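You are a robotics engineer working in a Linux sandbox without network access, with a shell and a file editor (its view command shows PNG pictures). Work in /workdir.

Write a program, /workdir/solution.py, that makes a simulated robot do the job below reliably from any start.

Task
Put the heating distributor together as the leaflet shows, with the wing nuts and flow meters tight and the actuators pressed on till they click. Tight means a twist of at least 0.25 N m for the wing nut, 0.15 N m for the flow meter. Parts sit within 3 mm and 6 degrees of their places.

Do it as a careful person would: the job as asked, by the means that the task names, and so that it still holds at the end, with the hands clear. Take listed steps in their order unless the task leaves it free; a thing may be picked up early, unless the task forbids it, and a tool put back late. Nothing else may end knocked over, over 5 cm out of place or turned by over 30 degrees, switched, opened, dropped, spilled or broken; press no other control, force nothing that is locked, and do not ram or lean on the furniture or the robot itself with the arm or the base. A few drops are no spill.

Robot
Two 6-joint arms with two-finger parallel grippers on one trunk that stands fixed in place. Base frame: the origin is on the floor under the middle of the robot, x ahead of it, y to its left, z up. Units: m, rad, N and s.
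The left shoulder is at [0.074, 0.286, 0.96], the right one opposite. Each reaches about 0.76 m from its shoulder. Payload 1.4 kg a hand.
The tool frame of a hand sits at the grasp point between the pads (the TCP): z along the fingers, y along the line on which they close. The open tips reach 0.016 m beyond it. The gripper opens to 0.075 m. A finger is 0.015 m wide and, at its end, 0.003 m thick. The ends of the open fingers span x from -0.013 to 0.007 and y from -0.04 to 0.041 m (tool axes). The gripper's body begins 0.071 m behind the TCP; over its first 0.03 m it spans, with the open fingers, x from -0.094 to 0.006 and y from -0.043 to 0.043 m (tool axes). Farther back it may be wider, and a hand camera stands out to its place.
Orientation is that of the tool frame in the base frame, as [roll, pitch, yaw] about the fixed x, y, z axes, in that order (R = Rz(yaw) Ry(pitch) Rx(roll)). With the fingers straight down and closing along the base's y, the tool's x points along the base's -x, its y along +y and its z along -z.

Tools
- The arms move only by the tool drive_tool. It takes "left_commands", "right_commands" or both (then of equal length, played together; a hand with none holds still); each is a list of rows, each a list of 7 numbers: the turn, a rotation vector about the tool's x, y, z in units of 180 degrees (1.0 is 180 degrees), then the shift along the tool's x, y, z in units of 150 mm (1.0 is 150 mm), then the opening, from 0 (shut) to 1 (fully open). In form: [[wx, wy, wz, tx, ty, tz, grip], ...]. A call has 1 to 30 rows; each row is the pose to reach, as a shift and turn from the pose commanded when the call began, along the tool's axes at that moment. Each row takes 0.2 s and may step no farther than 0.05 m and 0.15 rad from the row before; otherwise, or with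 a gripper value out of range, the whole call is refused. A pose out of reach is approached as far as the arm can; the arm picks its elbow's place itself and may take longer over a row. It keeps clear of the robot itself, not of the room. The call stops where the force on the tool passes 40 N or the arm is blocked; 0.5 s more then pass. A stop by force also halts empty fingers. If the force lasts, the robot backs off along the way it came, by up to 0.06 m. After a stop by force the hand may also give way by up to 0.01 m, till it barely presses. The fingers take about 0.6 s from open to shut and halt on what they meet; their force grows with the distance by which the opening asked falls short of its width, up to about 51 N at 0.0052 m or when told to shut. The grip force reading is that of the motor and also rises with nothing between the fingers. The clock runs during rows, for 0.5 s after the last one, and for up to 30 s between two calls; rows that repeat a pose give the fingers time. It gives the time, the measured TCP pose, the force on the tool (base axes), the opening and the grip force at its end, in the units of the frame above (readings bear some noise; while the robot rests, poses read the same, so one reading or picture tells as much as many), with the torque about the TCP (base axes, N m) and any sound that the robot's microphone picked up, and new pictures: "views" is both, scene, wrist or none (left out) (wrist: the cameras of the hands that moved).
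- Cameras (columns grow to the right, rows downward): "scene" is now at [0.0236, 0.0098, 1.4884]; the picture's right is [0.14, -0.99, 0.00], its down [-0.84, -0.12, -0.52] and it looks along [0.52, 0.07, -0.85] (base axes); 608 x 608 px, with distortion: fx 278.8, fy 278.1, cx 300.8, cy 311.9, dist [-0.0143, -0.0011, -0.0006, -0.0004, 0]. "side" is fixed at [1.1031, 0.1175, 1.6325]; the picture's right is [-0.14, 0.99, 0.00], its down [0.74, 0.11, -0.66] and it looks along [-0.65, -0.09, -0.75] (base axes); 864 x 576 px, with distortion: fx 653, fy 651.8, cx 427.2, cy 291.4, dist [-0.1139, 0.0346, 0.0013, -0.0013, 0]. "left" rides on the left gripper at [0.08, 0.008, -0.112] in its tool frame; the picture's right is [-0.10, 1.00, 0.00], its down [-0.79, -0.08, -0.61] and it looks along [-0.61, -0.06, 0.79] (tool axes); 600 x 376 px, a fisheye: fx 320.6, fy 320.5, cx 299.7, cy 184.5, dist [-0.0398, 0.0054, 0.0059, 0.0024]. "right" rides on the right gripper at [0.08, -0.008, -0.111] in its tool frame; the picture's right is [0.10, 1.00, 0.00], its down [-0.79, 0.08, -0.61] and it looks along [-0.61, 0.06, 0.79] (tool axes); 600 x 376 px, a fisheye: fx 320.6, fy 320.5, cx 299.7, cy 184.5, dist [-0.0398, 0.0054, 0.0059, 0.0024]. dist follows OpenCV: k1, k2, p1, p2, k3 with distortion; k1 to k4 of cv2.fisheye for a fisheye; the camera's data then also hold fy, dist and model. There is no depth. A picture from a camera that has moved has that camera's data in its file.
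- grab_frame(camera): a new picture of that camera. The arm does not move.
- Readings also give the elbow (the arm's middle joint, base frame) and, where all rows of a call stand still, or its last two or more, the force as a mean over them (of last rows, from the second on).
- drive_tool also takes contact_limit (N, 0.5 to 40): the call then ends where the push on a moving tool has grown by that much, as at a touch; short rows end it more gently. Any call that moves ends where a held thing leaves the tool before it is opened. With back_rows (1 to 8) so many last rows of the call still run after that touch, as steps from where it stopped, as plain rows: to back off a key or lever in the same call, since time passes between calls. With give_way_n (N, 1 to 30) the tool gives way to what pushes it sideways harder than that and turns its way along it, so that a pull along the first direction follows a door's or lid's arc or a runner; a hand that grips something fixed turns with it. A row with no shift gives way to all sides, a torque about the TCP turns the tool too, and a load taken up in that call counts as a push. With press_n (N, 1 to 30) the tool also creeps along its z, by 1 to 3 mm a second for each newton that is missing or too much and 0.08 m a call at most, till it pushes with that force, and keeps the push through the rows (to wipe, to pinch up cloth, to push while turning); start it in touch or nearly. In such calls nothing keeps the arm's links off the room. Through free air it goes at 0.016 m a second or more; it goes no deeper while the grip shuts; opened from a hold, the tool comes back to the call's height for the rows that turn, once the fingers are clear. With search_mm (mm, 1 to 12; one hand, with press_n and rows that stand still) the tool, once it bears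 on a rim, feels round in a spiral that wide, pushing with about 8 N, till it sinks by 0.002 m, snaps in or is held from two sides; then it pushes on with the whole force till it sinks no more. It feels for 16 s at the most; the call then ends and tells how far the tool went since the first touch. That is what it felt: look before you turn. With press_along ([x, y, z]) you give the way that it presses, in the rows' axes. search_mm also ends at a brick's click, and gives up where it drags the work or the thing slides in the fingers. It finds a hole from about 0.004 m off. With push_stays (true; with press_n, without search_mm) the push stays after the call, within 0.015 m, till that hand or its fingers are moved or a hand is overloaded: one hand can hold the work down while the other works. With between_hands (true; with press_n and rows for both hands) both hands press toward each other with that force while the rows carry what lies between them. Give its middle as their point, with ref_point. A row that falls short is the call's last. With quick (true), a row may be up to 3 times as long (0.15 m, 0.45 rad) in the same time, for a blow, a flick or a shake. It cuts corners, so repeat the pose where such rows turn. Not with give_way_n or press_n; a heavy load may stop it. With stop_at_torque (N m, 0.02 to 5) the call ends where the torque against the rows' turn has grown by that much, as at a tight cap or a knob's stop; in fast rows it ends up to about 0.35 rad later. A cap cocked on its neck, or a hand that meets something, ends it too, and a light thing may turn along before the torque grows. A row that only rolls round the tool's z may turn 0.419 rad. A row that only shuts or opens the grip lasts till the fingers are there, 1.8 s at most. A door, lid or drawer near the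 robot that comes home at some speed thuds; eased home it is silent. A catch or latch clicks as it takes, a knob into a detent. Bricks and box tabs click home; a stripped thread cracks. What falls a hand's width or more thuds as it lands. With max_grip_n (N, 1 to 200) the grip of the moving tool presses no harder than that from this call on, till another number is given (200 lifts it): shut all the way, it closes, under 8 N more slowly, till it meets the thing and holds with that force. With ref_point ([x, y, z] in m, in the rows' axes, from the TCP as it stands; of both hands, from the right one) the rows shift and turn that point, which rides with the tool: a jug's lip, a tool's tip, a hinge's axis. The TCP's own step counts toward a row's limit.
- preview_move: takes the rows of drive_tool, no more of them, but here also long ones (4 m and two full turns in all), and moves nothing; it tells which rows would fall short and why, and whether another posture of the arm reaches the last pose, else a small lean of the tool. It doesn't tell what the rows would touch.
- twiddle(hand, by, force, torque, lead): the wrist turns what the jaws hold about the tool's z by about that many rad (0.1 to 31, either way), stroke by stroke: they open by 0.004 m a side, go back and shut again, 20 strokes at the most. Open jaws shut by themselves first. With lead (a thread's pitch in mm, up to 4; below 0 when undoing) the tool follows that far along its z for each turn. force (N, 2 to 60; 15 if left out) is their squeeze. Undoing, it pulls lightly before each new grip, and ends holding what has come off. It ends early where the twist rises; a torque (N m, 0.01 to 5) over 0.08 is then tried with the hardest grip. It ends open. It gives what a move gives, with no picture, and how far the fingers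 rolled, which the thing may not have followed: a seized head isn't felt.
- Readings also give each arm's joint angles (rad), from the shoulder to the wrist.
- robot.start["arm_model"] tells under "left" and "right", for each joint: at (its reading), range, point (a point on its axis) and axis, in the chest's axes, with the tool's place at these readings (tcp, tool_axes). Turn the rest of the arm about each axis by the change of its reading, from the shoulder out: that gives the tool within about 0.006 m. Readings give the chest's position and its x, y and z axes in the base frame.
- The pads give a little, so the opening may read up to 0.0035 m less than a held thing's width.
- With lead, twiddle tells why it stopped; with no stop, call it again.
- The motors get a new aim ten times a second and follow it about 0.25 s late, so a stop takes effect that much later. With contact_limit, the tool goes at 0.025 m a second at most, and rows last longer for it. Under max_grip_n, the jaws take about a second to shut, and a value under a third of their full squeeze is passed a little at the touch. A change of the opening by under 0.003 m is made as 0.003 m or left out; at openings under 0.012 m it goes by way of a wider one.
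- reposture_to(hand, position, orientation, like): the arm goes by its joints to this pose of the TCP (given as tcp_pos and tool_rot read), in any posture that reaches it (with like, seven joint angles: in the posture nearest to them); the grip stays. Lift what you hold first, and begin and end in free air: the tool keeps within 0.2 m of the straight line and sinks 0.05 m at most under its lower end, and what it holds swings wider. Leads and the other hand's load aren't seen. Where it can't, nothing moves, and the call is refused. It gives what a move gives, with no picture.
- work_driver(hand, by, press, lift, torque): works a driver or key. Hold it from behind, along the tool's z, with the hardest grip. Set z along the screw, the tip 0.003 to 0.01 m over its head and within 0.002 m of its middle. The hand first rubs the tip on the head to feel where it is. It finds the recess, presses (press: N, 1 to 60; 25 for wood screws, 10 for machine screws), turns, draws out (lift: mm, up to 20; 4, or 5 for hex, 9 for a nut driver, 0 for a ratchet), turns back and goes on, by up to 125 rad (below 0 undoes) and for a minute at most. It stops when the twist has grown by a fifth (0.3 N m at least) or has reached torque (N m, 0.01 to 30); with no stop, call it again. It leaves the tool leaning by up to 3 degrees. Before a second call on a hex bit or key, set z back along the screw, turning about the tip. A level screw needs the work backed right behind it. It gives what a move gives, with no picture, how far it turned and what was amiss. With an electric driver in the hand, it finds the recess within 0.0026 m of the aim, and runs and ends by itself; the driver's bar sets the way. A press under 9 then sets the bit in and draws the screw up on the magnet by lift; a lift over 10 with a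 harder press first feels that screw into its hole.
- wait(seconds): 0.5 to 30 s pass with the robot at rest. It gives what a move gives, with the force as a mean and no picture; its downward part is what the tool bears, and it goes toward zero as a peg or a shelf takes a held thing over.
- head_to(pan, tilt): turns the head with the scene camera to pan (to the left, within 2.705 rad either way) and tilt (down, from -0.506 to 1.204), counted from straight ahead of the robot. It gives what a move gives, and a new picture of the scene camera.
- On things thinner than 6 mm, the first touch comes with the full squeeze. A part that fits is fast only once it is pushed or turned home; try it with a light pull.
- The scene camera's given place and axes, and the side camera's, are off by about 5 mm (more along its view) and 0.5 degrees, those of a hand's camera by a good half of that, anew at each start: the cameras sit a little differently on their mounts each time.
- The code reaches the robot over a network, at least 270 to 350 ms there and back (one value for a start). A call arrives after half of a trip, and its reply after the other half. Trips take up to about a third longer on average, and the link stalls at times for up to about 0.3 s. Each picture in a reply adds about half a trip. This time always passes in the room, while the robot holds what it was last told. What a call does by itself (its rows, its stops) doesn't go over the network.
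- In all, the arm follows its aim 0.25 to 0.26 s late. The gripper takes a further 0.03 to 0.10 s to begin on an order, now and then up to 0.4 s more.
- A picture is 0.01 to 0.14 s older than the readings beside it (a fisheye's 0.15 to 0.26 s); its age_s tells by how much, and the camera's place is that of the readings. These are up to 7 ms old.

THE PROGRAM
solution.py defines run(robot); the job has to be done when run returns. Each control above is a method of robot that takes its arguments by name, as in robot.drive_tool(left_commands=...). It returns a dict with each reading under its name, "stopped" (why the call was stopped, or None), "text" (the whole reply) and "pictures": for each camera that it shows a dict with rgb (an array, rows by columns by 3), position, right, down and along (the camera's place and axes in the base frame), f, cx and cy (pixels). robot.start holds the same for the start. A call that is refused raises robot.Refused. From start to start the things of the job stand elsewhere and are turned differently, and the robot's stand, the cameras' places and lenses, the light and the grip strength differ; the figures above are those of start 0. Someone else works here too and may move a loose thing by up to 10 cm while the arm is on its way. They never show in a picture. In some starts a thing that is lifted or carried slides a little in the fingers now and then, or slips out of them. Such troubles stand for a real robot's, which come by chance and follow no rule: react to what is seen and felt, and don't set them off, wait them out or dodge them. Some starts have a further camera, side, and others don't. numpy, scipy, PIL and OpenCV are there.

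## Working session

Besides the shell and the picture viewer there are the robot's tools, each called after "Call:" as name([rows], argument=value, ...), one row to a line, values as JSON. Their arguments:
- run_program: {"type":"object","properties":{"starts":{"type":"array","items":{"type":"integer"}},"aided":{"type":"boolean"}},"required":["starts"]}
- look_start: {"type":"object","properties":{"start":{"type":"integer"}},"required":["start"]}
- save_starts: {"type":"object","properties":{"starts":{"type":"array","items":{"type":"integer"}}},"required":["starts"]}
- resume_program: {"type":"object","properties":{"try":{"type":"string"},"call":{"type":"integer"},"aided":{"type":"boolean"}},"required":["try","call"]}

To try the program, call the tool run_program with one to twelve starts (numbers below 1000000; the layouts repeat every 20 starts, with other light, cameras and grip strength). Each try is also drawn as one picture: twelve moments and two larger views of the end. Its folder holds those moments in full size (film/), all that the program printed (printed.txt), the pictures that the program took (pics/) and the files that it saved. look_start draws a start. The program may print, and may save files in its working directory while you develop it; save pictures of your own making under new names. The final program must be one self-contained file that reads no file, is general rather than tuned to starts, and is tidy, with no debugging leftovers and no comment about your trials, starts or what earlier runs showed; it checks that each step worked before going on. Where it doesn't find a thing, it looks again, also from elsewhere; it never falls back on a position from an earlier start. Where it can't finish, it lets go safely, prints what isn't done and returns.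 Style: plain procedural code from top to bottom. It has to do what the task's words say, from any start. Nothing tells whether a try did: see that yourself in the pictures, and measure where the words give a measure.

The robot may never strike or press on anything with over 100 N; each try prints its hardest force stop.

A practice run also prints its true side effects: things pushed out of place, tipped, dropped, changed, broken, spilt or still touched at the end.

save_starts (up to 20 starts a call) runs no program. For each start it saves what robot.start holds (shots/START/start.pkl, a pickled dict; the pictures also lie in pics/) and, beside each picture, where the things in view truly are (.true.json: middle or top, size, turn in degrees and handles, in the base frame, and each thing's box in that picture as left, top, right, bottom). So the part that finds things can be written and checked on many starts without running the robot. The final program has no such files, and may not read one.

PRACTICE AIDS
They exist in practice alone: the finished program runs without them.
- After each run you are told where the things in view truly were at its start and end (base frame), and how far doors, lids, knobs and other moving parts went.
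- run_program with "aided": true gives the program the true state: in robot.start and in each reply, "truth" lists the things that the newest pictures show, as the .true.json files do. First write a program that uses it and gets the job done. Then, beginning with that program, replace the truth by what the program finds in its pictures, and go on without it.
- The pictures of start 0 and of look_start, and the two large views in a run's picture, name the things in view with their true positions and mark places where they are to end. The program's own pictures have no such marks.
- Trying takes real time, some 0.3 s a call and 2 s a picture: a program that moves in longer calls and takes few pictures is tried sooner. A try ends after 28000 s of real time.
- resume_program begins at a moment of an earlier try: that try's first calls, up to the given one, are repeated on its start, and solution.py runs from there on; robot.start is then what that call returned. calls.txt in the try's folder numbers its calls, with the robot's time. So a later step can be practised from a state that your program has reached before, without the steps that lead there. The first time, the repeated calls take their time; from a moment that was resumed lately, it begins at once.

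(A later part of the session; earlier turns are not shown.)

```bash
cd /workdir && ls && wc -l src/*.py exp.py && cat src/p1_base.py
```

```text
b1.pkl
b1.py
b2.py
b3.py
build.py
bundle.py
c1.py
c2.py
c3.py
c4.py
c5.pkl
c5.py
c6.py
c7.pkl
c7.py
c8.pkl
c8.py
cal.pkl
cam0.py
d1.py
d2.pkl
d2.py
d3.py
d3_0.pkl
d3_1.pkl
ds.pkl
ds.py
dump.py
e1.py
e2.py
e3.py
exp.py
g1.py
g2.py
g3.py
g4.py
g5.py
g6.py
g7.py
g8.py
g9.py
h1.py
h1_0.pkl
h1_1.pkl
h2.py
h3.py
h4.py
h5.py
h6.py
id1.py
id2.py
id3.py
k.py
k1.py
lg.sh
lib0.py
log.txt
off.py
pan.py
pics
pl.py
q1.py
rl.sh
runs
sheet.py
shots
solution.py
src
start0
sub.py
sv.py
t.py
t1.py
t1.txt
t2.txt
v
vis0.py
z1.py
z2.py
   79 src/dev.py
  322 src/p1_base.py
  162 src/p2_shapes.py
  191 src/p3_vision.py
   81 src/p3b_match.py
  186 src/p3c_find.py
  140 src/p4_plan.py
  145 src/p5_calib.py
  144 src/p6_carry.py
  130 src/p7_skills.py
   75 src/p8_screw.py
   93 src/p9_job.py
   37 exp.py
 1785 total
"""Assemble the heating distributor: bars, straps, wing nuts, flow meters, actuators.

Lengths are in metres unless a name or docstring says mm. A pose is a 4x4 matrix in the base frame.
"""
import functools
import itertools
from types import SimpleNamespace

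import cv2
import numpy as np
from scipy import ndimage
from scipy.optimize import least_squares
from scipy.spatial import ConvexHull
from scipy.spatial.transform import Rotation

TABLE = 0.74
HANDS = ('left', 'right')
X, Y, Z = np.eye(3)
S = SimpleNamespace()


class Setback(Exception):
    """A step did not work out; the caller looks again and retries."""


# ---------------------------------------------------------------- geometry

def unit(v):
    return v / (np.linalg.norm(v, axis=-1, keepdims=True) + 1e-12)


def spin(axis, angle):
    """Rotation matrix about the x (0), y (1) or z (2) axis."""
    i, j = (axis + 1) % 3, (axis + 2) % 3
    matrix = np.eye(3)
    matrix[i, i] = matrix[j, j] = np.cos(angle)
    matrix[j, i] = np.sin(angle)
    matrix[i, j] = -matrix[j, i]
    return matrix


def pose(position=(0, 0, 0), rotation=np.eye(3)):
    matrix = np.eye(4)
    matrix[:3, :3], matrix[:3, 3] = rotation, position
    return matrix


def inverse(a):
    return pose(-a[:3, :3].T @ a[:3, 3], a[:3, :3].T)


def apply(a, points):
    return np.asarray(points, float) @ a[:3, :3].T + a[:3, 3]


def to_vector(a):
    return np.r_[a[:3, 3], Rotation.from_matrix(a[:3, :3]).as_rotvec()]


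def from_vector(v):
    return pose(v[:3], Rotation.from_rotvec(np.array(v[3:], float)).as_matrix())


def lifted(a, height):
    return pose(Z * height) @ a


def backed(a, distance):
    return a @ pose(-Z * distance)


def turned_about(where, centre, angle):
    return pose(centre, spin(2, angle)) @ pose(-centre) @ where


def apart(a, b):
    """Distance and angle between two poses."""
    step = to_vector(inverse(a) @ b)
    return np.linalg.norm(step[:3]), np.linalg.norm(step[3:])


def heading(v):
    return np.arctan2(v[1], v[0])


# ---------------------------------------------------------------- arm kinematics
# Joints: base yaw, shoulder, elbow, wrist pitch, wrist yaw, roll.

BASE = {'left': np.array([0.06, 0.3, 0.96]), 'right': np.array([0.06, -0.3, 0.96])}
SIGN = {'left': np.array([-1, 1, 1, 1, -1, -1]), 'right': np.ones(6)}
LOW = np.array([-2.5, -1.535, 0.33, -1.535, -1.535, -2.059])
HIGH = np.array([2.5, 2.059, 3.054, 1.535, 1.535, 2.059])
AXES = (2, 1, 1, 1, 0, 2)
LINKS = np.array([[0.02, 0, 0], [0, 0, 0.264], [-0.06, 0, 0.245], [0, 0, 0.074], [0, 0, 0], [0.044, 0, 0.1663]])
FRICTION = np.array([[-4.8, -24, -20, -15, -13.7, -12], [3.4, 17, 14, 14, 12.7, 10]]) / 1000
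STIFFNESS = np.array([80, 80, 80, 10, 10, 10])
BAR_CENTRE, BAR_WEIGHT = np.array([-0.016, 0, 0]), 7.5
BACKLASH = np.array([0.0029, 0.001, 0.0004, 0.0008, 0.0023, 0.0008])


def chain(hand, q):
    """The tool pose, and a point on and the direction of each joint axis."""
    rotation, point, points, axes = S.arm[hand].base[:3, :3], apply(S.arm[hand].base, BASE[hand]), [], []
    for axis, angle, link in zip(AXES, q, LINKS):
        points.append(point)
        axes.append(rotation[:, axis])
        rotation = rotation @ spin(axis, angle)
        point = point + rotation @ link
    return pose(point, rotation), np.array(points), np.array(axes)


def forward(hand, q):
    return chain(hand, q)[0]


def as_read(hand, q):
    """The tool pose that the robot itself reckons from its motors' angles."""
    return inverse(S.arm[hand].base) @ forward(hand, q)


def offsets(hand, q):
    """By how much the joints stand off their motors' angles: a constant, and the sag under the arm's weight."""
    moments = np.cumsum(([8.5, 5.3, 1.76] * np.sin(np.cumsum(q[1:4]) - [0, 0.24, 0]))[::-1])[::-1]
    return S.arm[hand].offset + np.r_[0, [0.0007, 0.0003, 0.005] * (moments - [7.7, 5.2, 0]), 0, 0]


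def solve_many(hand, tools):
    """Joint angles for an array of tool poses; a pose out of reach gets a straight elbow."""
    tools = inverse(S.arm[hand].base) @ tools
    rotation = tools[..., :3, :3]
    wrist = tools[..., :3, 3] - rotation @ LINKS[5] - BASE[hand]
    yaw = np.arctan2(wrist[..., 1], wrist[..., 0])
    ahead = np.cos(yaw) * rotation[..., 0, 2] + np.sin(yaw) * rotation[..., 1, 2]
    aside = np.cos(yaw)[..., None] * rotation[..., 1, :] - np.sin(yaw)[..., None] * rotation[..., 0, :]
    pitch = np.arctan2(ahead, rotation[..., 2, 2]) % (2 * np.pi)
    out = np.hypot(wrist[..., 0], wrist[..., 1]) - LINKS[0, 0] - LINKS[3, 2] * np.sin(pitch)
    up = wrist[..., 2] - LINKS[3, 2] * np.cos(pitch)
    upper, fore = LINKS[1, 2], np.hypot(LINKS[2, 0], LINKS[2, 2])
    bend = np.arccos(np.clip((out ** 2 + up ** 2 - upper ** 2 - fore ** 2) / (2 * upper * fore), -1, 1))
    shoulder = np.arctan2(out, up) - np.arctan2(fore * np.sin(bend), upper + fore * np.cos(bend))
    elbow = bend + np.arctan2(-LINKS[2, 0], LINKS[2, 2])
    return np.stack([yaw, shoulder, elbow, pitch - shoulder - elbow, -np.arcsin(np.clip(aside[..., 2], -1, 1)),
                     np.arctan2(aside[..., 0], aside[..., 1])], -1)


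def solve_joints(hand, tool, margin=0.0):
    """Joint angles that reach a tool pose and stay `margin` inside their limits, or None."""
    q = solve_many(hand, tool)
    return q if slack(hand, q) >= margin else None


def slack(hand, q):
    """How far the joints are from their limits, as the motors read them; 0.01 m of spare reach counts as 0.1 rad."""
    read = q - S.arm[hand].offset
    return np.minimum(np.minimum(read - LOW, HIGH - read).min(-1), 0.64 * (read[..., 2] - 0.24) ** 2)


def pointing(azimuth, tilt=0.0, roll=0.0):
    """Tool rotation with the fingers down, tipped towards an azimuth; at no roll the camera trails."""
    return spin(2, azimuth) @ spin(1, -tilt) @ spin(2, roll) @ np.diag([-1.0, 1, -1])


def bearing(hand, point):
    return heading(point - BASE[hand])


def radius(hand, point):
    return np.linalg.norm((point - BASE[hand])[:2])


# ---------------------------------------------------------------- moving the arms
# A joint stops short of its aim by its friction and yields to loads, so the aims run ahead of the path.

def begin(robot):
    S.robot, S.reply, S.things, S.arm, S.balance = robot, robot.start, [], {}, {}
    S.random, S.head = np.random.default_rng(0), np.eye(4)
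    for hand in HANDS:
        S.arm[hand] = SimpleNamespace(offset=np.zeros(6), base=np.eye(4), mount=np.eye(4), side=np.zeros(6),
                                      lag=FRICTION.copy(), aim=None, width=0.075, load=None, hold=None, weight=0.0)
        take_over(hand)


def jacobian(hand, q, point):
    _, points, axes = chain(hand, q)
    return np.hstack([np.cross(axes, point - points), axes]).T


def readings(hand):
    """The motors' angles, refined by the steadier reading of the tool's pose."""
    q = SIGN[hand] * (np.array(S.reply[hand + '_joint angles'])[[0, 1, 3, 4, 5, 6]] - [0, 0, 0, 0, np.pi / 2, 0])
    tool, weight = as_read(hand, q), np.repeat([8.0, 1.5], 3)
    turn = Rotation.from_euler('xyz', S.reply[hand + '_tool_rot']) * Rotation.from_matrix(tool[:3, :3].T)
    miss = weight * np.r_[S.reply[hand + '_tcp_pos'] - tool[:3, 3], turn.as_rotvec()]
    effect = weight[:, None] * jacobian(hand, q, forward(hand, q)[:3, 3])
    return q + np.linalg.solve(effect.T @ effect + 0.2 * np.eye(6), effect.T @ miss)


def joints(hand):
    q = readings(hand)
    return q + offsets(hand, q) - BACKLASH * S.arm[hand].side


def tool_pose(hand):
    return forward(hand, joints(hand))


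def opening(hand):
    return S.reply[hand + '_opening']


def take_over(hand):
    """Command the pose that the arm has, so that its aim is known again."""
    S.arm[hand].aim = readings(hand)
    tool = as_read(hand, S.arm[hand].aim)
    try:
        S.reply = S.robot.reposture_to(hand=hand, position=tool[:3, 3].tolist(), like=list(S.reply[hand + '_joint angles']),
                                       orientation=Rotation.from_matrix(tool[:3, :3]).as_euler('xyz').tolist())
    except S.robot.Refused:
        pass


def drive(hand, aims, width=None, **options):
    """Send motor aims as rows. Returns whether all of them were played."""
    arm = S.arm[hand]
    steps = [] if width is None or abs(width - arm.width) < 0.001 else [arm.aim]
    arm.width = arm.width if width is None else float(np.clip(width, 0, 0.075))
    for before, after in zip([arm.aim] + list(aims), aims):
        distance, angle = apart(forward(hand, before), forward(hand, after))
        count = int(max(distance / 0.04, angle / 0.125, np.abs(after - before).max() / 0.2)) + 1
        steps += list(np.linspace(before, after, count + 1)[1:])
    for first in range(0, len(steps), 30):
        part, start = steps[first:first + 30], inverse(forward(hand, arm.aim))
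        rows = [np.r_[to_vector(start @ forward(hand, q))[[3, 4, 5, 0, 1, 2]], arm.width] for q in part]
        rows = np.array(rows) / [np.pi, np.pi, np.pi, 0.15, 0.15, 0.15, 0.075]
        S.reply = S.robot.drive_tool(**{hand + '_commands': rows.tolist()}, **options)
        arm.aim = part[-1]
        done = not S.reply['stopped'] and 'out of reach' not in S.reply['text']
        slipped = 'left the tool' in (S.reply['stopped'] or '')
        if not done:
            take_over(hand)
        if arm.load and not arm.width and (slipped or opening(hand) < 0.003):
            lost, arm.load, arm.weight = arm.load, None, 0
            lost.pose, lost.seen = fallen(lost.kind, tool_pose(hand) @ arm.hold), 1.0
            raise Setback('the %s slipped from the fingers' % lost.kind)
        if not done:
            return False
    return True


def aim_for(hand, q, lead, push=0.0):
    """The aim that brings the joints to `q` from the side `lead`, bearing the load and pushing down (per joint, in N)."""
    arm, tool = S.arm[hand], forward(hand, q)
    aim = q - offsets(hand, q) + arm.lag.mean(0) + lead * (arm.lag[1] - arm.lag[0]) / 2
    aim += BACKLASH * np.where(lead == 0, arm.side, lead) - push * jacobian(hand, q, tool[:3, 3])[2] / STIFFNESS
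    if arm.weight:
        aim += arm.weight * jacobian(hand, q, apply(tool @ arm.hold, BAR_CENTRE))[2] / STIFFNESS
    return np.clip(aim, LOW + 0.01, HIGH - 0.01)


def follow(hand, path, width=None, free=True, push=0.0, **options):
    """Move through joint positions, one row each. A free move teaches how far the joints lag."""
    arm = S.arm[hand]
    before = readings(hand)
    start = last = joints(hand)
    lead, side, aims = np.zeros(6), arm.side, []
    for q in path:
        moving = np.abs(q - last) > 0.0011
        lead, last = np.where(moving, np.sign(q - last), lead), np.where(moving, q, last)
        aims += [] if aims else [aim_for(hand, start, 0.7 * lead)]
        aims.append(aim_for(hand, q, lead, push * min(1, len(aims) / min(len(path), 4))))
    done = drive(hand, aims + aims[-1:], width, **options)
    moved = readings(hand) - before
    arm.side = np.where(np.abs(np.array(path) - start).max(0) > 0.03, lead, np.clip(side + moved / BACKLASH, -1, 1))
    if free and done:
        miss = np.clip(path[-1] - joints(hand), -0.02, 0.02)
        arm.lag = np.clip(arm.lag + 0.4 * miss * [lead < 0, lead > 0], FRICTION - 0.02, FRICTION + 0.02)
    return done


def straight(hand, start, goal, stride=0.01):
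    """Joint positions along a straight line of the tool, or None."""
    distance, angle = apart(start, goal)
    count = int(max(distance / stride, angle / (6 * stride))) + 1
    step = to_vector(inverse(start) @ goal)
    path = [solve_joints(hand, start @ from_vector(step * k / count)) for k in range(1, count + 1)]
    return None if any(q is None for q in path) else path


def shift(hand, goal, stride=0.01, **options):
    path = straight(hand, tool_pose(hand), goal, stride)
    if path is None:
        raise Setback('the %s arm cannot go straight to its goal' % hand)
    return follow(hand, path, **options)


def settle(hand, goal, point, way, within, slop=(0.004, 0.03)):
    """Bring a point of the tool frame onto the line along `way` through its goal.

    The last millimetres are left to the wrist, which sticks least. `slop` is the error along the line and the
    angle that may remain.
    """
    across = np.eye(3) - np.outer(way, way)
    for attempt in range(9):
        q = joints(hand)
        tool = forward(hand, q)
        miss = apply(goal, point) - apply(tool, point)
        rough = abs(miss @ way) > slop[0] or apart(tool, goal)[1] > slop[1] or np.linalg.norm(across @ miss) > 0.005
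        if rough and attempt < 4:
            shift(hand, goal, 0.005)
        elif np.linalg.norm(across @ miss) > within:
            effect = across @ jacobian(hand, q, apply(tool, point))[:3, 3:5]
            q[3:5] += np.linalg.solve(effect.T @ effect + 1e-4 * np.eye(2), effect.T @ miss)
            follow(hand, [q])
        else:
            break


def set_jaws(hand, width, force=200):
    """Open or shut the fingers, with the joints slack."""
    drive(hand, [aim_for(hand, joints(hand), np.zeros(6))] * 2, width, max_grip_n=force)
```

```bash
cd /workdir && cat src/p2_shapes.py src/p3_vision.py
```

```text
# ---------------------------------------------------------------- shapes, as sets of convex solids (given in mm)

WOOD, STEEL, BRASS, RED, BLUE, WHITE, GREY, BEECH, GLASS, HAND = range(10)
ALONG_X = spin(1, np.pi / 2)


def solid(corners, stuff, pitch=3.0):
    """A convex solid, with samples (point, direction, both face normals) every `pitch` mm of its edges."""
    corners = np.array(corners, float) / 1000
    hull, samples = ConvexHull(corners), []
    for i, (triangle, neighbours) in enumerate(zip(hull.simplices, hull.neighbors)):
        for k, j in enumerate(neighbours):
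            a, b = corners[np.delete(triangle, k)]
            normals, length = hull.equations[[i, j], :3], np.linalg.norm(b - a)
            if pitch and j > i and normals[0] @ normals[1] < 0.99999 and length > 0.0008:
                count = max(1, round(1000 * length / pitch))
                samples += [np.r_[a + (b - a) * (n + 0.5) / count, (b - a) / length, normals.ravel()]
                            for n in range(count)]
    distinct = np.unique(hull.equations.round(5) + 0.0, axis=0, return_index=True)[1]
    return SimpleNamespace(planes=hull.equations[distinct], edges=np.reshape(samples, (-1, 12)),
                           triangles=corners[hull.simplices], stuff=stuff)


def box(xs, ys, zs, stuff, pitch=3.0):
    return solid(list(itertools.product(xs, ys, zs)), stuff, pitch)


def rod(rings, stuff, at=(0, 0, 0), turn=np.eye(3), sides=20, pitch=2.0):
    """A body of revolution through rings of (radius, height)."""
    grow = 1 if sides < 10 else 2 / (1 + np.cos(np.pi / sides))
    corners = [spin(2, 2 * np.pi * k / sides) @ (grow * r, 0, z) for r, z in rings for k in range(sides)]
    return solid(apply(pose(at, turn), corners), stuff, pitch)


def shape(solids):
    triangles = np.vstack([s.triangles for s in solids])
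    low, high = triangles.min((0, 1)), triangles.max((0, 1))
    return SimpleNamespace(planes=np.vstack([s.planes for s in solids]), triangles=triangles,
                           first=np.cumsum([0] + [len(s.planes) for s in solids[:-1]]),
                           stuff=np.array([s.stuff for s in solids]), edges=np.vstack([s.edges for s in solids]),
                           edge_stuff=np.repeat([s.stuff for s in solids], [len(s.edges) for s in solids]),
                           low=low, high=high, corners=np.array(list(itertools.product(*zip(low, high)))))


def skin(form, pitch):
    """Points about `pitch` apart all over a shape."""
    points = [form.triangles.reshape(-1, 3)]
    for corners in form.triangles:
        n = int(np.linalg.norm(corners - corners[[1, 2, 0]], axis=1).max() / pitch) + 1
        points.append(np.array([(i, j, n - i - j) for i in range(n + 1) for j in range(n + 1 - i)]) / n @ corners)
    points = np.vstack(points)
    return points[np.unique((points / pitch).round(), axis=0, return_index=True)[1]]


def stand_shape():
    """Origin on the table under the middle; FLOW lies at +y and the valve ends go to -x."""
    solids = [box((-135, 135), (-98, 98), (0, 18), WOOD),
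              box((-88.1, 88.1), (18.9, 91.1), (18, 18.3), RED), box((-88.1, 88.1), (-91.1, -18.9), (18, 18.3), BLUE)]
    for side in (-1, 1):
        across = (side * 95, side * 115)
        solids += [box(across, (-75, 75), (18, 50), STEEL, 6), box(across, (-93, 93), (18, 21), STEEL, 0),
                   rod([(3.9, 50), (3.9, 105), (3, 106)], STEEL, (side * 105, 0, 0), sides=12, pitch=3)]
        solids += [box(across, (y - 2, y + 2), (50, 70), STEEL, 0) for y in (-75, -35, 35, 75)]
    return shape(solids)


def bar_shape(colour):
    """Origin in the middle of the tube, bosses up, valve end at -x."""
    section = [(y * a, z * b) for y, z in ((16.9, 12), (15.5, 15.5), (12, 16.9)) for a in (-1, 1) for b in (-1, 1)]
    solids = [solid([(x, y, z) for x in (-119, 119) for y, z in section], STEEL, 6),
              rod([(21, 119), (21, 130)], BRASS, turn=ALONG_X, sides=8), box((130, 138), (-7.3, 7.3), (-7.3, 7.3), BRASS),
              rod([(21, -130), (21, -119)], BRASS, turn=ALONG_X, sides=8),
              rod([(13.9, -168), (13.9, -130)], STEEL, turn=ALONG_X, sides=14, pitch=4),
              box((-172, -127.3), (-5.3, 5.3), (23.8, 33.8), colour)]
    solids += [box((-90, 90), (side * 16.9, side * 17.1), (-5.2, 5.2), colour, 5) for side in (-1, 1)]
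    for x in (-50, 0, 50):
        r = 13 if colour == RED else 13.9
        solids += [rod([(10, -41), (10, -16.9)], BRASS, (x, 0, 0), sides=10, pitch=4),
                   rod([(r, 16.9), (r, 27.3), (r - 0.7, 28)], BRASS, (x, 0, 0))]
    return shape(solids)


def strap_shape():
    """Origin on the table under the hole, length along y."""
    hole = [(4.9 * np.cos(a), 4.9 * np.sin(a)) for a in np.linspace(0, 2 * np.pi, 13)]
    rim = [(11, 0), (11, 6), (11, 77), (0, 77), (-11, 77), (-11, 6), (-11, 0)]
    rim += [(-x, -y) for x, y in rim[1:]]
    plate = [solid([(x, y, z) for x, y in hole[k:k + 2] + rim[k:k + 2] for z in (12, 15)], STEEL) for k in range(12)]
    return shape(plate + [box((-11, 11), (side * 74, side * 77), (0, 12), STEEL) for side in (-1, 1)])


def nut_shape():
    """Like the other small parts: origin in the middle of the underside, axis along z. Wings along x."""
    outline = [(7, 2.3), (17.3, 7.8), (20.7, 16.5), (17.7, 21.2), (12, 20.2), (6, 9.5)]
    wings = [solid([(side * x, y, z) for x, z in outline for y in (-2.1, 2.1)], STEEL, 1.2) for side in (-1, 1)]
    return shape([rod([(8.2, 0), (8.2, 9.2)], STEEL, pitch=1.5)] + wings)


def meter_shape():
    return shape([rod([(5.9, 0), (6.8, 1), (6.8, 11)], BRASS, sides=14), rod([(11.6, 11), (11.6, 16)], BRASS, sides=12),
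                  rod([(11.5, 16), (13, 17.5), (13, 32.5), (11.5, 34)], RED),
                  rod([(7.2, 34), (7.2, 62), (5.2, 64)], GLASS, sides=14)])


def actuator_shape():
    return shape([rod([(18, 0), (18, 14.7)], GREY, sides=24),
                  rod([(18, 14.7), (20, 17.2), (20, 45.6), (16.4, 50)], WHITE, sides=24),
                  rod([(7.4, 50), (7.4, 52.5)], BLUE, sides=14)])


@functools.lru_cache(None)
def finger_shape(width):
    """Both fingers in the tool frame at an opening in mm."""
    tip = [(5.9, 0, 16), (5.9, 3, 16), (-7.5, 0, 14.5), (-7.5, 2, 14.5)]
    knee = [(7, 0, -11), (-25.9, 0, -11), (6.1, 7.6, -11), (-25.9, 4, -11)]
    root = [(7, 4, -50), (7.1, 22.5, -50), (-54, 0, -50), (-54, 20, -50)]
    return shape([solid([(x, side * (width / 2 + y), z) for x, y, z in corners], HAND, pitch)
                  for side in (-1, 1) for corners, pitch in ((tip + knee, 1.5), (knee + root, 3))])


@functools.lru_cache(None)
def palm_shape(width):
    """Finger carriers, body and camera in the tool frame."""
    reach = max(43, width / 2 + 30)
    return shape([box((-95, 8), (-reach, reach), (-71, -52), HAND, 0), box((-94, 8), (-44, 44), (-101, -71), HAND, 0)])


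CAMERA = shape([solid([(x, y, z) for x, z in ((69.7, -120), (90.3, -104), (85.6, -140.5), (106, -124.6)) for y in (-21, 21)],
                      HAND, 0), box((-15, 72), (-15, 15), (-134, -114), HAND, 0)])
SHAPES = {'stand': stand_shape(), 'red bar': bar_shape(RED), 'blue bar': bar_shape(BLUE), 'strap': strap_shape(),
          'nut': nut_shape(), 'meter': meter_shape(), 'actuator': actuator_shape(),
          'holder': shape([box((-92, 92), (-28, 28), (0, 22), BEECH)]),
          'rest': shape([box((-115, 115), (-72, 72), (0, 8), BEECH)]
                        + [box((side * 95, side * 115), (-72, 72), (0, 37), BEECH) for side in (-1, 1)]),
          'leaflet': shape([solid([(x, y, z) for x in (-215, 215) for y, z in ((0, 0), (175, 255), (195, 255), (195, 0))], WHITE, 10)])}
TRUNK = shape([box((-80, 145), (-445, 445), (815, 875), HAND, 0), box((-70, 70), (-70, 70), (0, 1500), HAND, 0)])


class Thing:
    """Something on the table. `seen`: from how far a hand last saw it. `place`: its pose on the stand, once there."""
    place, seen = None, 1.0


def add_thing(kind, where):
    thing = Thing()
    thing.kind, thing.pose, thing.shape = kind, where, SHAPES[kind]
    S.things.append(thing)
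    return thing


def things_of(*kinds):
    return [thing for thing in S.things if thing.kind in kinds]


def centre_of(form, where):
    return apply(where, (form.low + form.high) / 2)


def middle(thing):
    return centre_of(thing.shape, thing.pose)


# ---------------------------------------------------------------- pictures

# Mean and spread of log(R/G), log(B/G) and log(G) for each stuff, counted from the table's wood.
TINT = np.array([[0, 0, -.05], [-.15, .23, -.25], [.07, -.35, -.3], [.9, .28, -.85], [-.64, .76, -.45], [-.14, .215, .57],
                 [-.18, .26, .05], [.11, -.07, -.1], [-.09, .19, .12], [-.14, .22, -.6]], np.float32)
SPREAD = np.array([[.04, .055, .3], [.045, .055, .35], [.08, .1, .5], [.22, .12, .5], [.15, .15, .4], [.04, .05, .2],
                   [.04, .05, .27], [.04, .055, .35], [.08, .06, .25], [.045, .055, .35]], np.float32)


def look(camera):
    """A new picture, with the camera's corrected pose."""
    picture = S.robot.grab_frame(camera=camera)['pictures'][camera]
    left, _, right = np.linalg.svd(np.array([picture['right'], picture['down'], picture['along']]).T)
    view = SimpleNamespace(camera=camera, rgb=picture['rgb'], lens=picture, screens=[], match=None,
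                           pose=pose(picture['position'], left @ right))
    view.linear = cv2.GaussianBlur((view.rgb.astype(np.float32) / 255) ** 2.2, (0, 0), 0.6)
    if camera in HANDS:
        arm, width = S.arm[camera], round(1000 * opening(camera))
        view.joints = readings(camera) - BACKLASH * arm.side
        view.mount = inverse(as_read(camera, readings(camera))) @ view.pose
        view.tool = tool_pose(camera)
        view.pose = view.tool @ arm.mount @ view.mount
        view.screens = [(finger_shape(width), view.tool), (palm_shape(width), view.tool)]
    else:
        view.pose = S.head @ view.pose
    return view


def project(view, local):
    """Pixels of points in the camera's frame."""
    lens, k = view.lens, view.lens['dist']
    if lens['model'] == 'fisheye':
        off = np.hypot(local[..., 0], local[..., 1]) + 1e-12
        angle = np.arctan2(off, local[..., 2])
        flat = local[..., :2] * (angle * np.polyval([k[3], k[2], k[1], k[0], 1], angle ** 2) / off)[..., None]
    else:
        a, b = local[..., 0] / local[..., 2], local[..., 1] / local[..., 2]
        r = a * a + b * b
        scale = np.polyval([k[4], k[1], k[0], 1], r)
        flat = np.stack([a * scale + 2 * k[2] * a * b + k[3] * (r + 2 * a * a),
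                         b * scale + k[2] * (r + 2 * b * b) + 2 * k[3] * a * b], -1)
    return flat * [lens['f'], lens['fy']] + [lens['cx'], lens['cy']]


def pixels(view, points):
    return project(view, apply(inverse(view.pose), points))


def in_frame(view, points, border=5):
    local = apply(inverse(view.pose), points)
    at = project(view, local)
    return (unit(local)[..., 2] > 0.3) & np.all((at > border) & (at < np.array(view.rgb.shape[1::-1]) - border), -1)


def rays(view, at):
    """Directions in the base frame through pixels."""
    lens, at = view.lens, np.array(at, float)
    matrix = np.array([[lens['f'], 0, lens['cx']], [0, lens['fy'], lens['cy']], [0, 0, 1]])
    undistort = cv2.fisheye.undistortPoints if lens['model'] == 'fisheye' else cv2.undistortPoints
    flat = undistort(at.reshape(-1, 1, 2), matrix, np.array(lens['dist'], float)).reshape(at.shape)
    return unit(np.concatenate([flat, np.ones_like(flat[..., :1])], -1)) @ view.pose[:3, :3].T


def on_plane(view, at, height):
    ray = rays(view, at)
    return view.pose[:3, 3] + ray * ((height - view.pose[2, 3]) / np.minimum(ray[..., 2:], -1e-3))


def cast(scene, origin, directions):
    """Distance to and stuff of what rays hit first among (shape, pose) pairs; wood where they hit nothing."""
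    nearest, stuff = np.full(len(directions), np.inf), np.full(len(directions), WOOD)
    for form, where in scene:
        start, along = apply(inverse(where), origin), directions @ where[:3, :3] + 1e-12
        ends = np.sort([(form.low - start) / along, (form.high - start) / along], axis=0)
        near = np.nonzero(ends[0].max(1) <= ends[1].min(1))[0]
        slope = along[near] @ form.planes[:, :3].T + 1e-15
        meet = -(form.planes[:, :3] @ start + form.planes[:, 3]) / slope
        enter = np.maximum.reduceat(np.where(slope < 0, meet, -np.inf), form.first, axis=1)
        leave = np.minimum.reduceat(np.where(slope > 0, meet, np.inf), form.first, axis=1)
        enter[(enter > leave) | (enter < 0)] = np.inf
        hit = enter.min(1) < nearest[near]
        nearest[near[hit]], stuff[near[hit]] = enter.min(1)[hit], form.stuff[enter.argmin(1)[hit]]
    return nearest, stuff


def tints(rgb):
    level = np.log(rgb + 10.0)
    return np.stack([level[..., 0] - level[..., 1], level[..., 2] - level[..., 1], level[..., 1]], -1)


# ---------------------------------------------------------------- fitting a shape's outline to a picture

def outline(view, form, where, others):
    """Visible edge samples between two stuffs: the samples, stuff inside and outside, and the way outwards."""
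    edges = form.edges
    sight = edges[:, :3] - apply(inverse(where), view.pose[:3, 3])
    rim = ((sight * edges[:, 6:9]).sum(1) < 0) != ((sight * edges[:, 9:]).sum(1) < 0)
    rim &= in_frame(view, apply(where, edges[:, :3]))
    edges, sight, own = edges[rim], sight[rim], form.edge_stuff[rim]
    distance = np.linalg.norm(sight, axis=1)
    out = unit(np.cross(sight, edges[:, 3:6]))
    out *= np.sign((out * (edges[:, 6:9] + edges[:, 9:])).sum(1) + 1e-9)[:, None]
    probes = np.vstack([unit(sight) + out * k / view.lens['f'] for k in (-0.05, -1.5, 1.5)])
    depth, stuff = cast([(form, where)] + others, view.pose[:3, 3], unit(probes) @ where[:3, :3].T)
    depth, stuff = depth.reshape(3, -1), stuff.reshape(3, -1)
    seen = (depth[0] > distance - 0.002) & (depth[2] > distance - 0.004)
    seen &= (stuff[0] == own) & (stuff[1] == own) & (stuff[2] != own)
    return edges[seen], own[seen], stuff[2, seen], out[seen]


def find_edges(view, form, where, others, reach):
    """For each outline sample: how the pose moves it, how far off the picture's edge is, and how clear it is."""
    edges, inner, outer, out = outline(view, form, where, others)
    if not len(edges):
        return np.zeros((0, 6)), np.zeros(0), np.zeros(0)
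    relative = inverse(view.pose) @ where
    local = apply(relative, edges[:, :3])
    at = project(view, local)
    flow = np.stack([(project(view, local + 1e-5 * relative[:3, k]) - at) / 1e-5 for k in range(3)], -1)
    along = unit(np.einsum('nij,nj->ni', flow, edges[:, 3:6]))
    normal = along[:, ::-1] * [1, -1]
    normal *= np.sign(np.einsum('ni,nij,nj->n', normal, flow, out))[:, None]
    pull = np.einsum('ni,nij->nj', normal, flow)
    steps = np.arange(-reach - 2, reach + 2.1, 0.5)
    line = at[:, None] + steps[:, None] * normal[:, None]
    profile = np.mean([cv2.remap(view.linear, (line + k * along[:, None]).astype(np.float32), None, cv2.INTER_LINEAR,
                                 borderMode=cv2.BORDER_REPLICATE) for k in (-1, 0, 1)], axis=0)
    shown = 255 * profile ** (1 / 2.2)
    tint, contrast = tints(shown), TINT[inner] - TINT[outer]
    weight = contrast / (SPREAD[inner] ** 2 + SPREAD[outer] ** 2)
    likeness = np.einsum('nsk,nk->ns', tint[:, :-8] - tint[:, 8:], weight / (weight * contrast).sum(1)[:, None])
    slope = np.linalg.norm(profile[:, 5:-3] - profile[:, 3:-5], axis=2)
    sharp = np.linalg.norm(shown[:, 5:-3] - shown[:, 3:-5], axis=2)
    peak = (slope[:, 1:-1] >= slope[:, :-2]) & (slope[:, 1:-1] > slope[:, 2:])
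    clear = (np.clip((likeness - 0.15) / 0.4, 0, 1) * sharp / (sharp + 8))[:, 1:-1] * peak
    rows, best = np.arange(len(edges)), (clear * np.exp(-0.5 * (steps[5:-5] / reach) ** 2)).argmax(1)
    a, b, c = (slope[rows, best + k] for k in range(3))
    off = steps[5:-5][best] + 0.5 * np.clip(0.5 * (a - c) / np.minimum(a - 2 * b + c, -1e-6), -1, 1)
    return np.hstack([pull, np.cross(edges[:, :3], pull)]), off, clear[rows, best]


def fit(sightings, guess, doubt, reaches=(10, 7, 5, 3, 2, 2)):
    """Refine a pose. A sighting is (view, shape, shape's pose relative to the fitted one, things in the way).

    `doubt` is the spread of the guess along and about its own axes. Gives the pose, the share and number of
    outline samples that agree, and the information matrix.
    """
    where, prior = guess, np.diag(1 / np.square(doubt))
    for reach in reaches:
        parts = []
        for view, form, relative, others in sightings:
            motion, off, clear = find_edges(view, form, where @ relative, others, reach)
            pull = motion[:, :3] @ relative[:3, :3].T
            turn = motion[:, 3:] @ relative[:3, :3].T + np.cross(relative[:3, 3], pull)
            parts.append(np.column_stack([pull, turn, off, clear]))
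        parts = np.vstack(parts)
        motion, off, clear = parts[:, :6], parts[:, 6], parts[:, 7]
        step, strayed = np.zeros(6), to_vector(inverse(guess) @ where)
        for scale in np.geomspace(reach, max(0.5, reach / 5), 6):
            weight = clear / (1 + ((off - motion @ step) / scale) ** 2) ** 2 / max(1, reach / 3) ** 2
            information = motion.T @ (motion * weight[:, None]) + prior
            step = np.linalg.solve(information, motion.T @ (weight * off) - prior @ strayed)
        where = where @ from_vector(step)
    hits = ((np.abs(off - motion @ step) < 1) & (clear > 0.2)).sum()
    return SimpleNamespace(pose=where, share=hits / max(1, len(off)), hits=hits, information=information)


def scene_around(view, *left_out):
    """What may hide a thing or lie behind it in a view."""
    return view.screens + [(thing.shape, thing.pose) for thing in S.things if thing not in left_out]


def fit_thing(view, thing, doubt, reaches=(10, 7, 5, 3, 2, 2), guess=None):
    sighting = (view, thing.shape, np.eye(4), scene_around(view, thing))
    return fit([sighting], thing.pose if guess is None else guess, doubt, reaches)


def find_rim(view, where, radius, reach):
    """Where the rim round a pose's z axis is seen, as a shift along its x and y within `reach`, and how clearly."""
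    angles = np.linspace(0, 2 * np.pi, 36, endpoint=False)
    circle = np.column_stack([np.cos(angles), np.sin(angles), 0 * angles])
    shifts = np.stack(np.meshgrid(*[np.arange(-r, r + 1e-6, 0.0002) for r in reach], [0]), -1).reshape(-1, 1, 3)
    shown = np.log(view.linear + 0.003)
    inner, outer = [cv2.remap(shown, pixels(view, apply(where, shifts + circle * (radius + side))).astype(np.float32), None,
                              cv2.INTER_LINEAR) for side in (-0.0006, 0.0006)]
    step = (outer - inner).mean(2)
    step = np.abs(ndimage.uniform_filter1d(step, 3, axis=1, mode='wrap'))
    clear = (step / (step + 0.3)).mean(1)
    return shifts[clear.argmax(), 0], clear.max()
```

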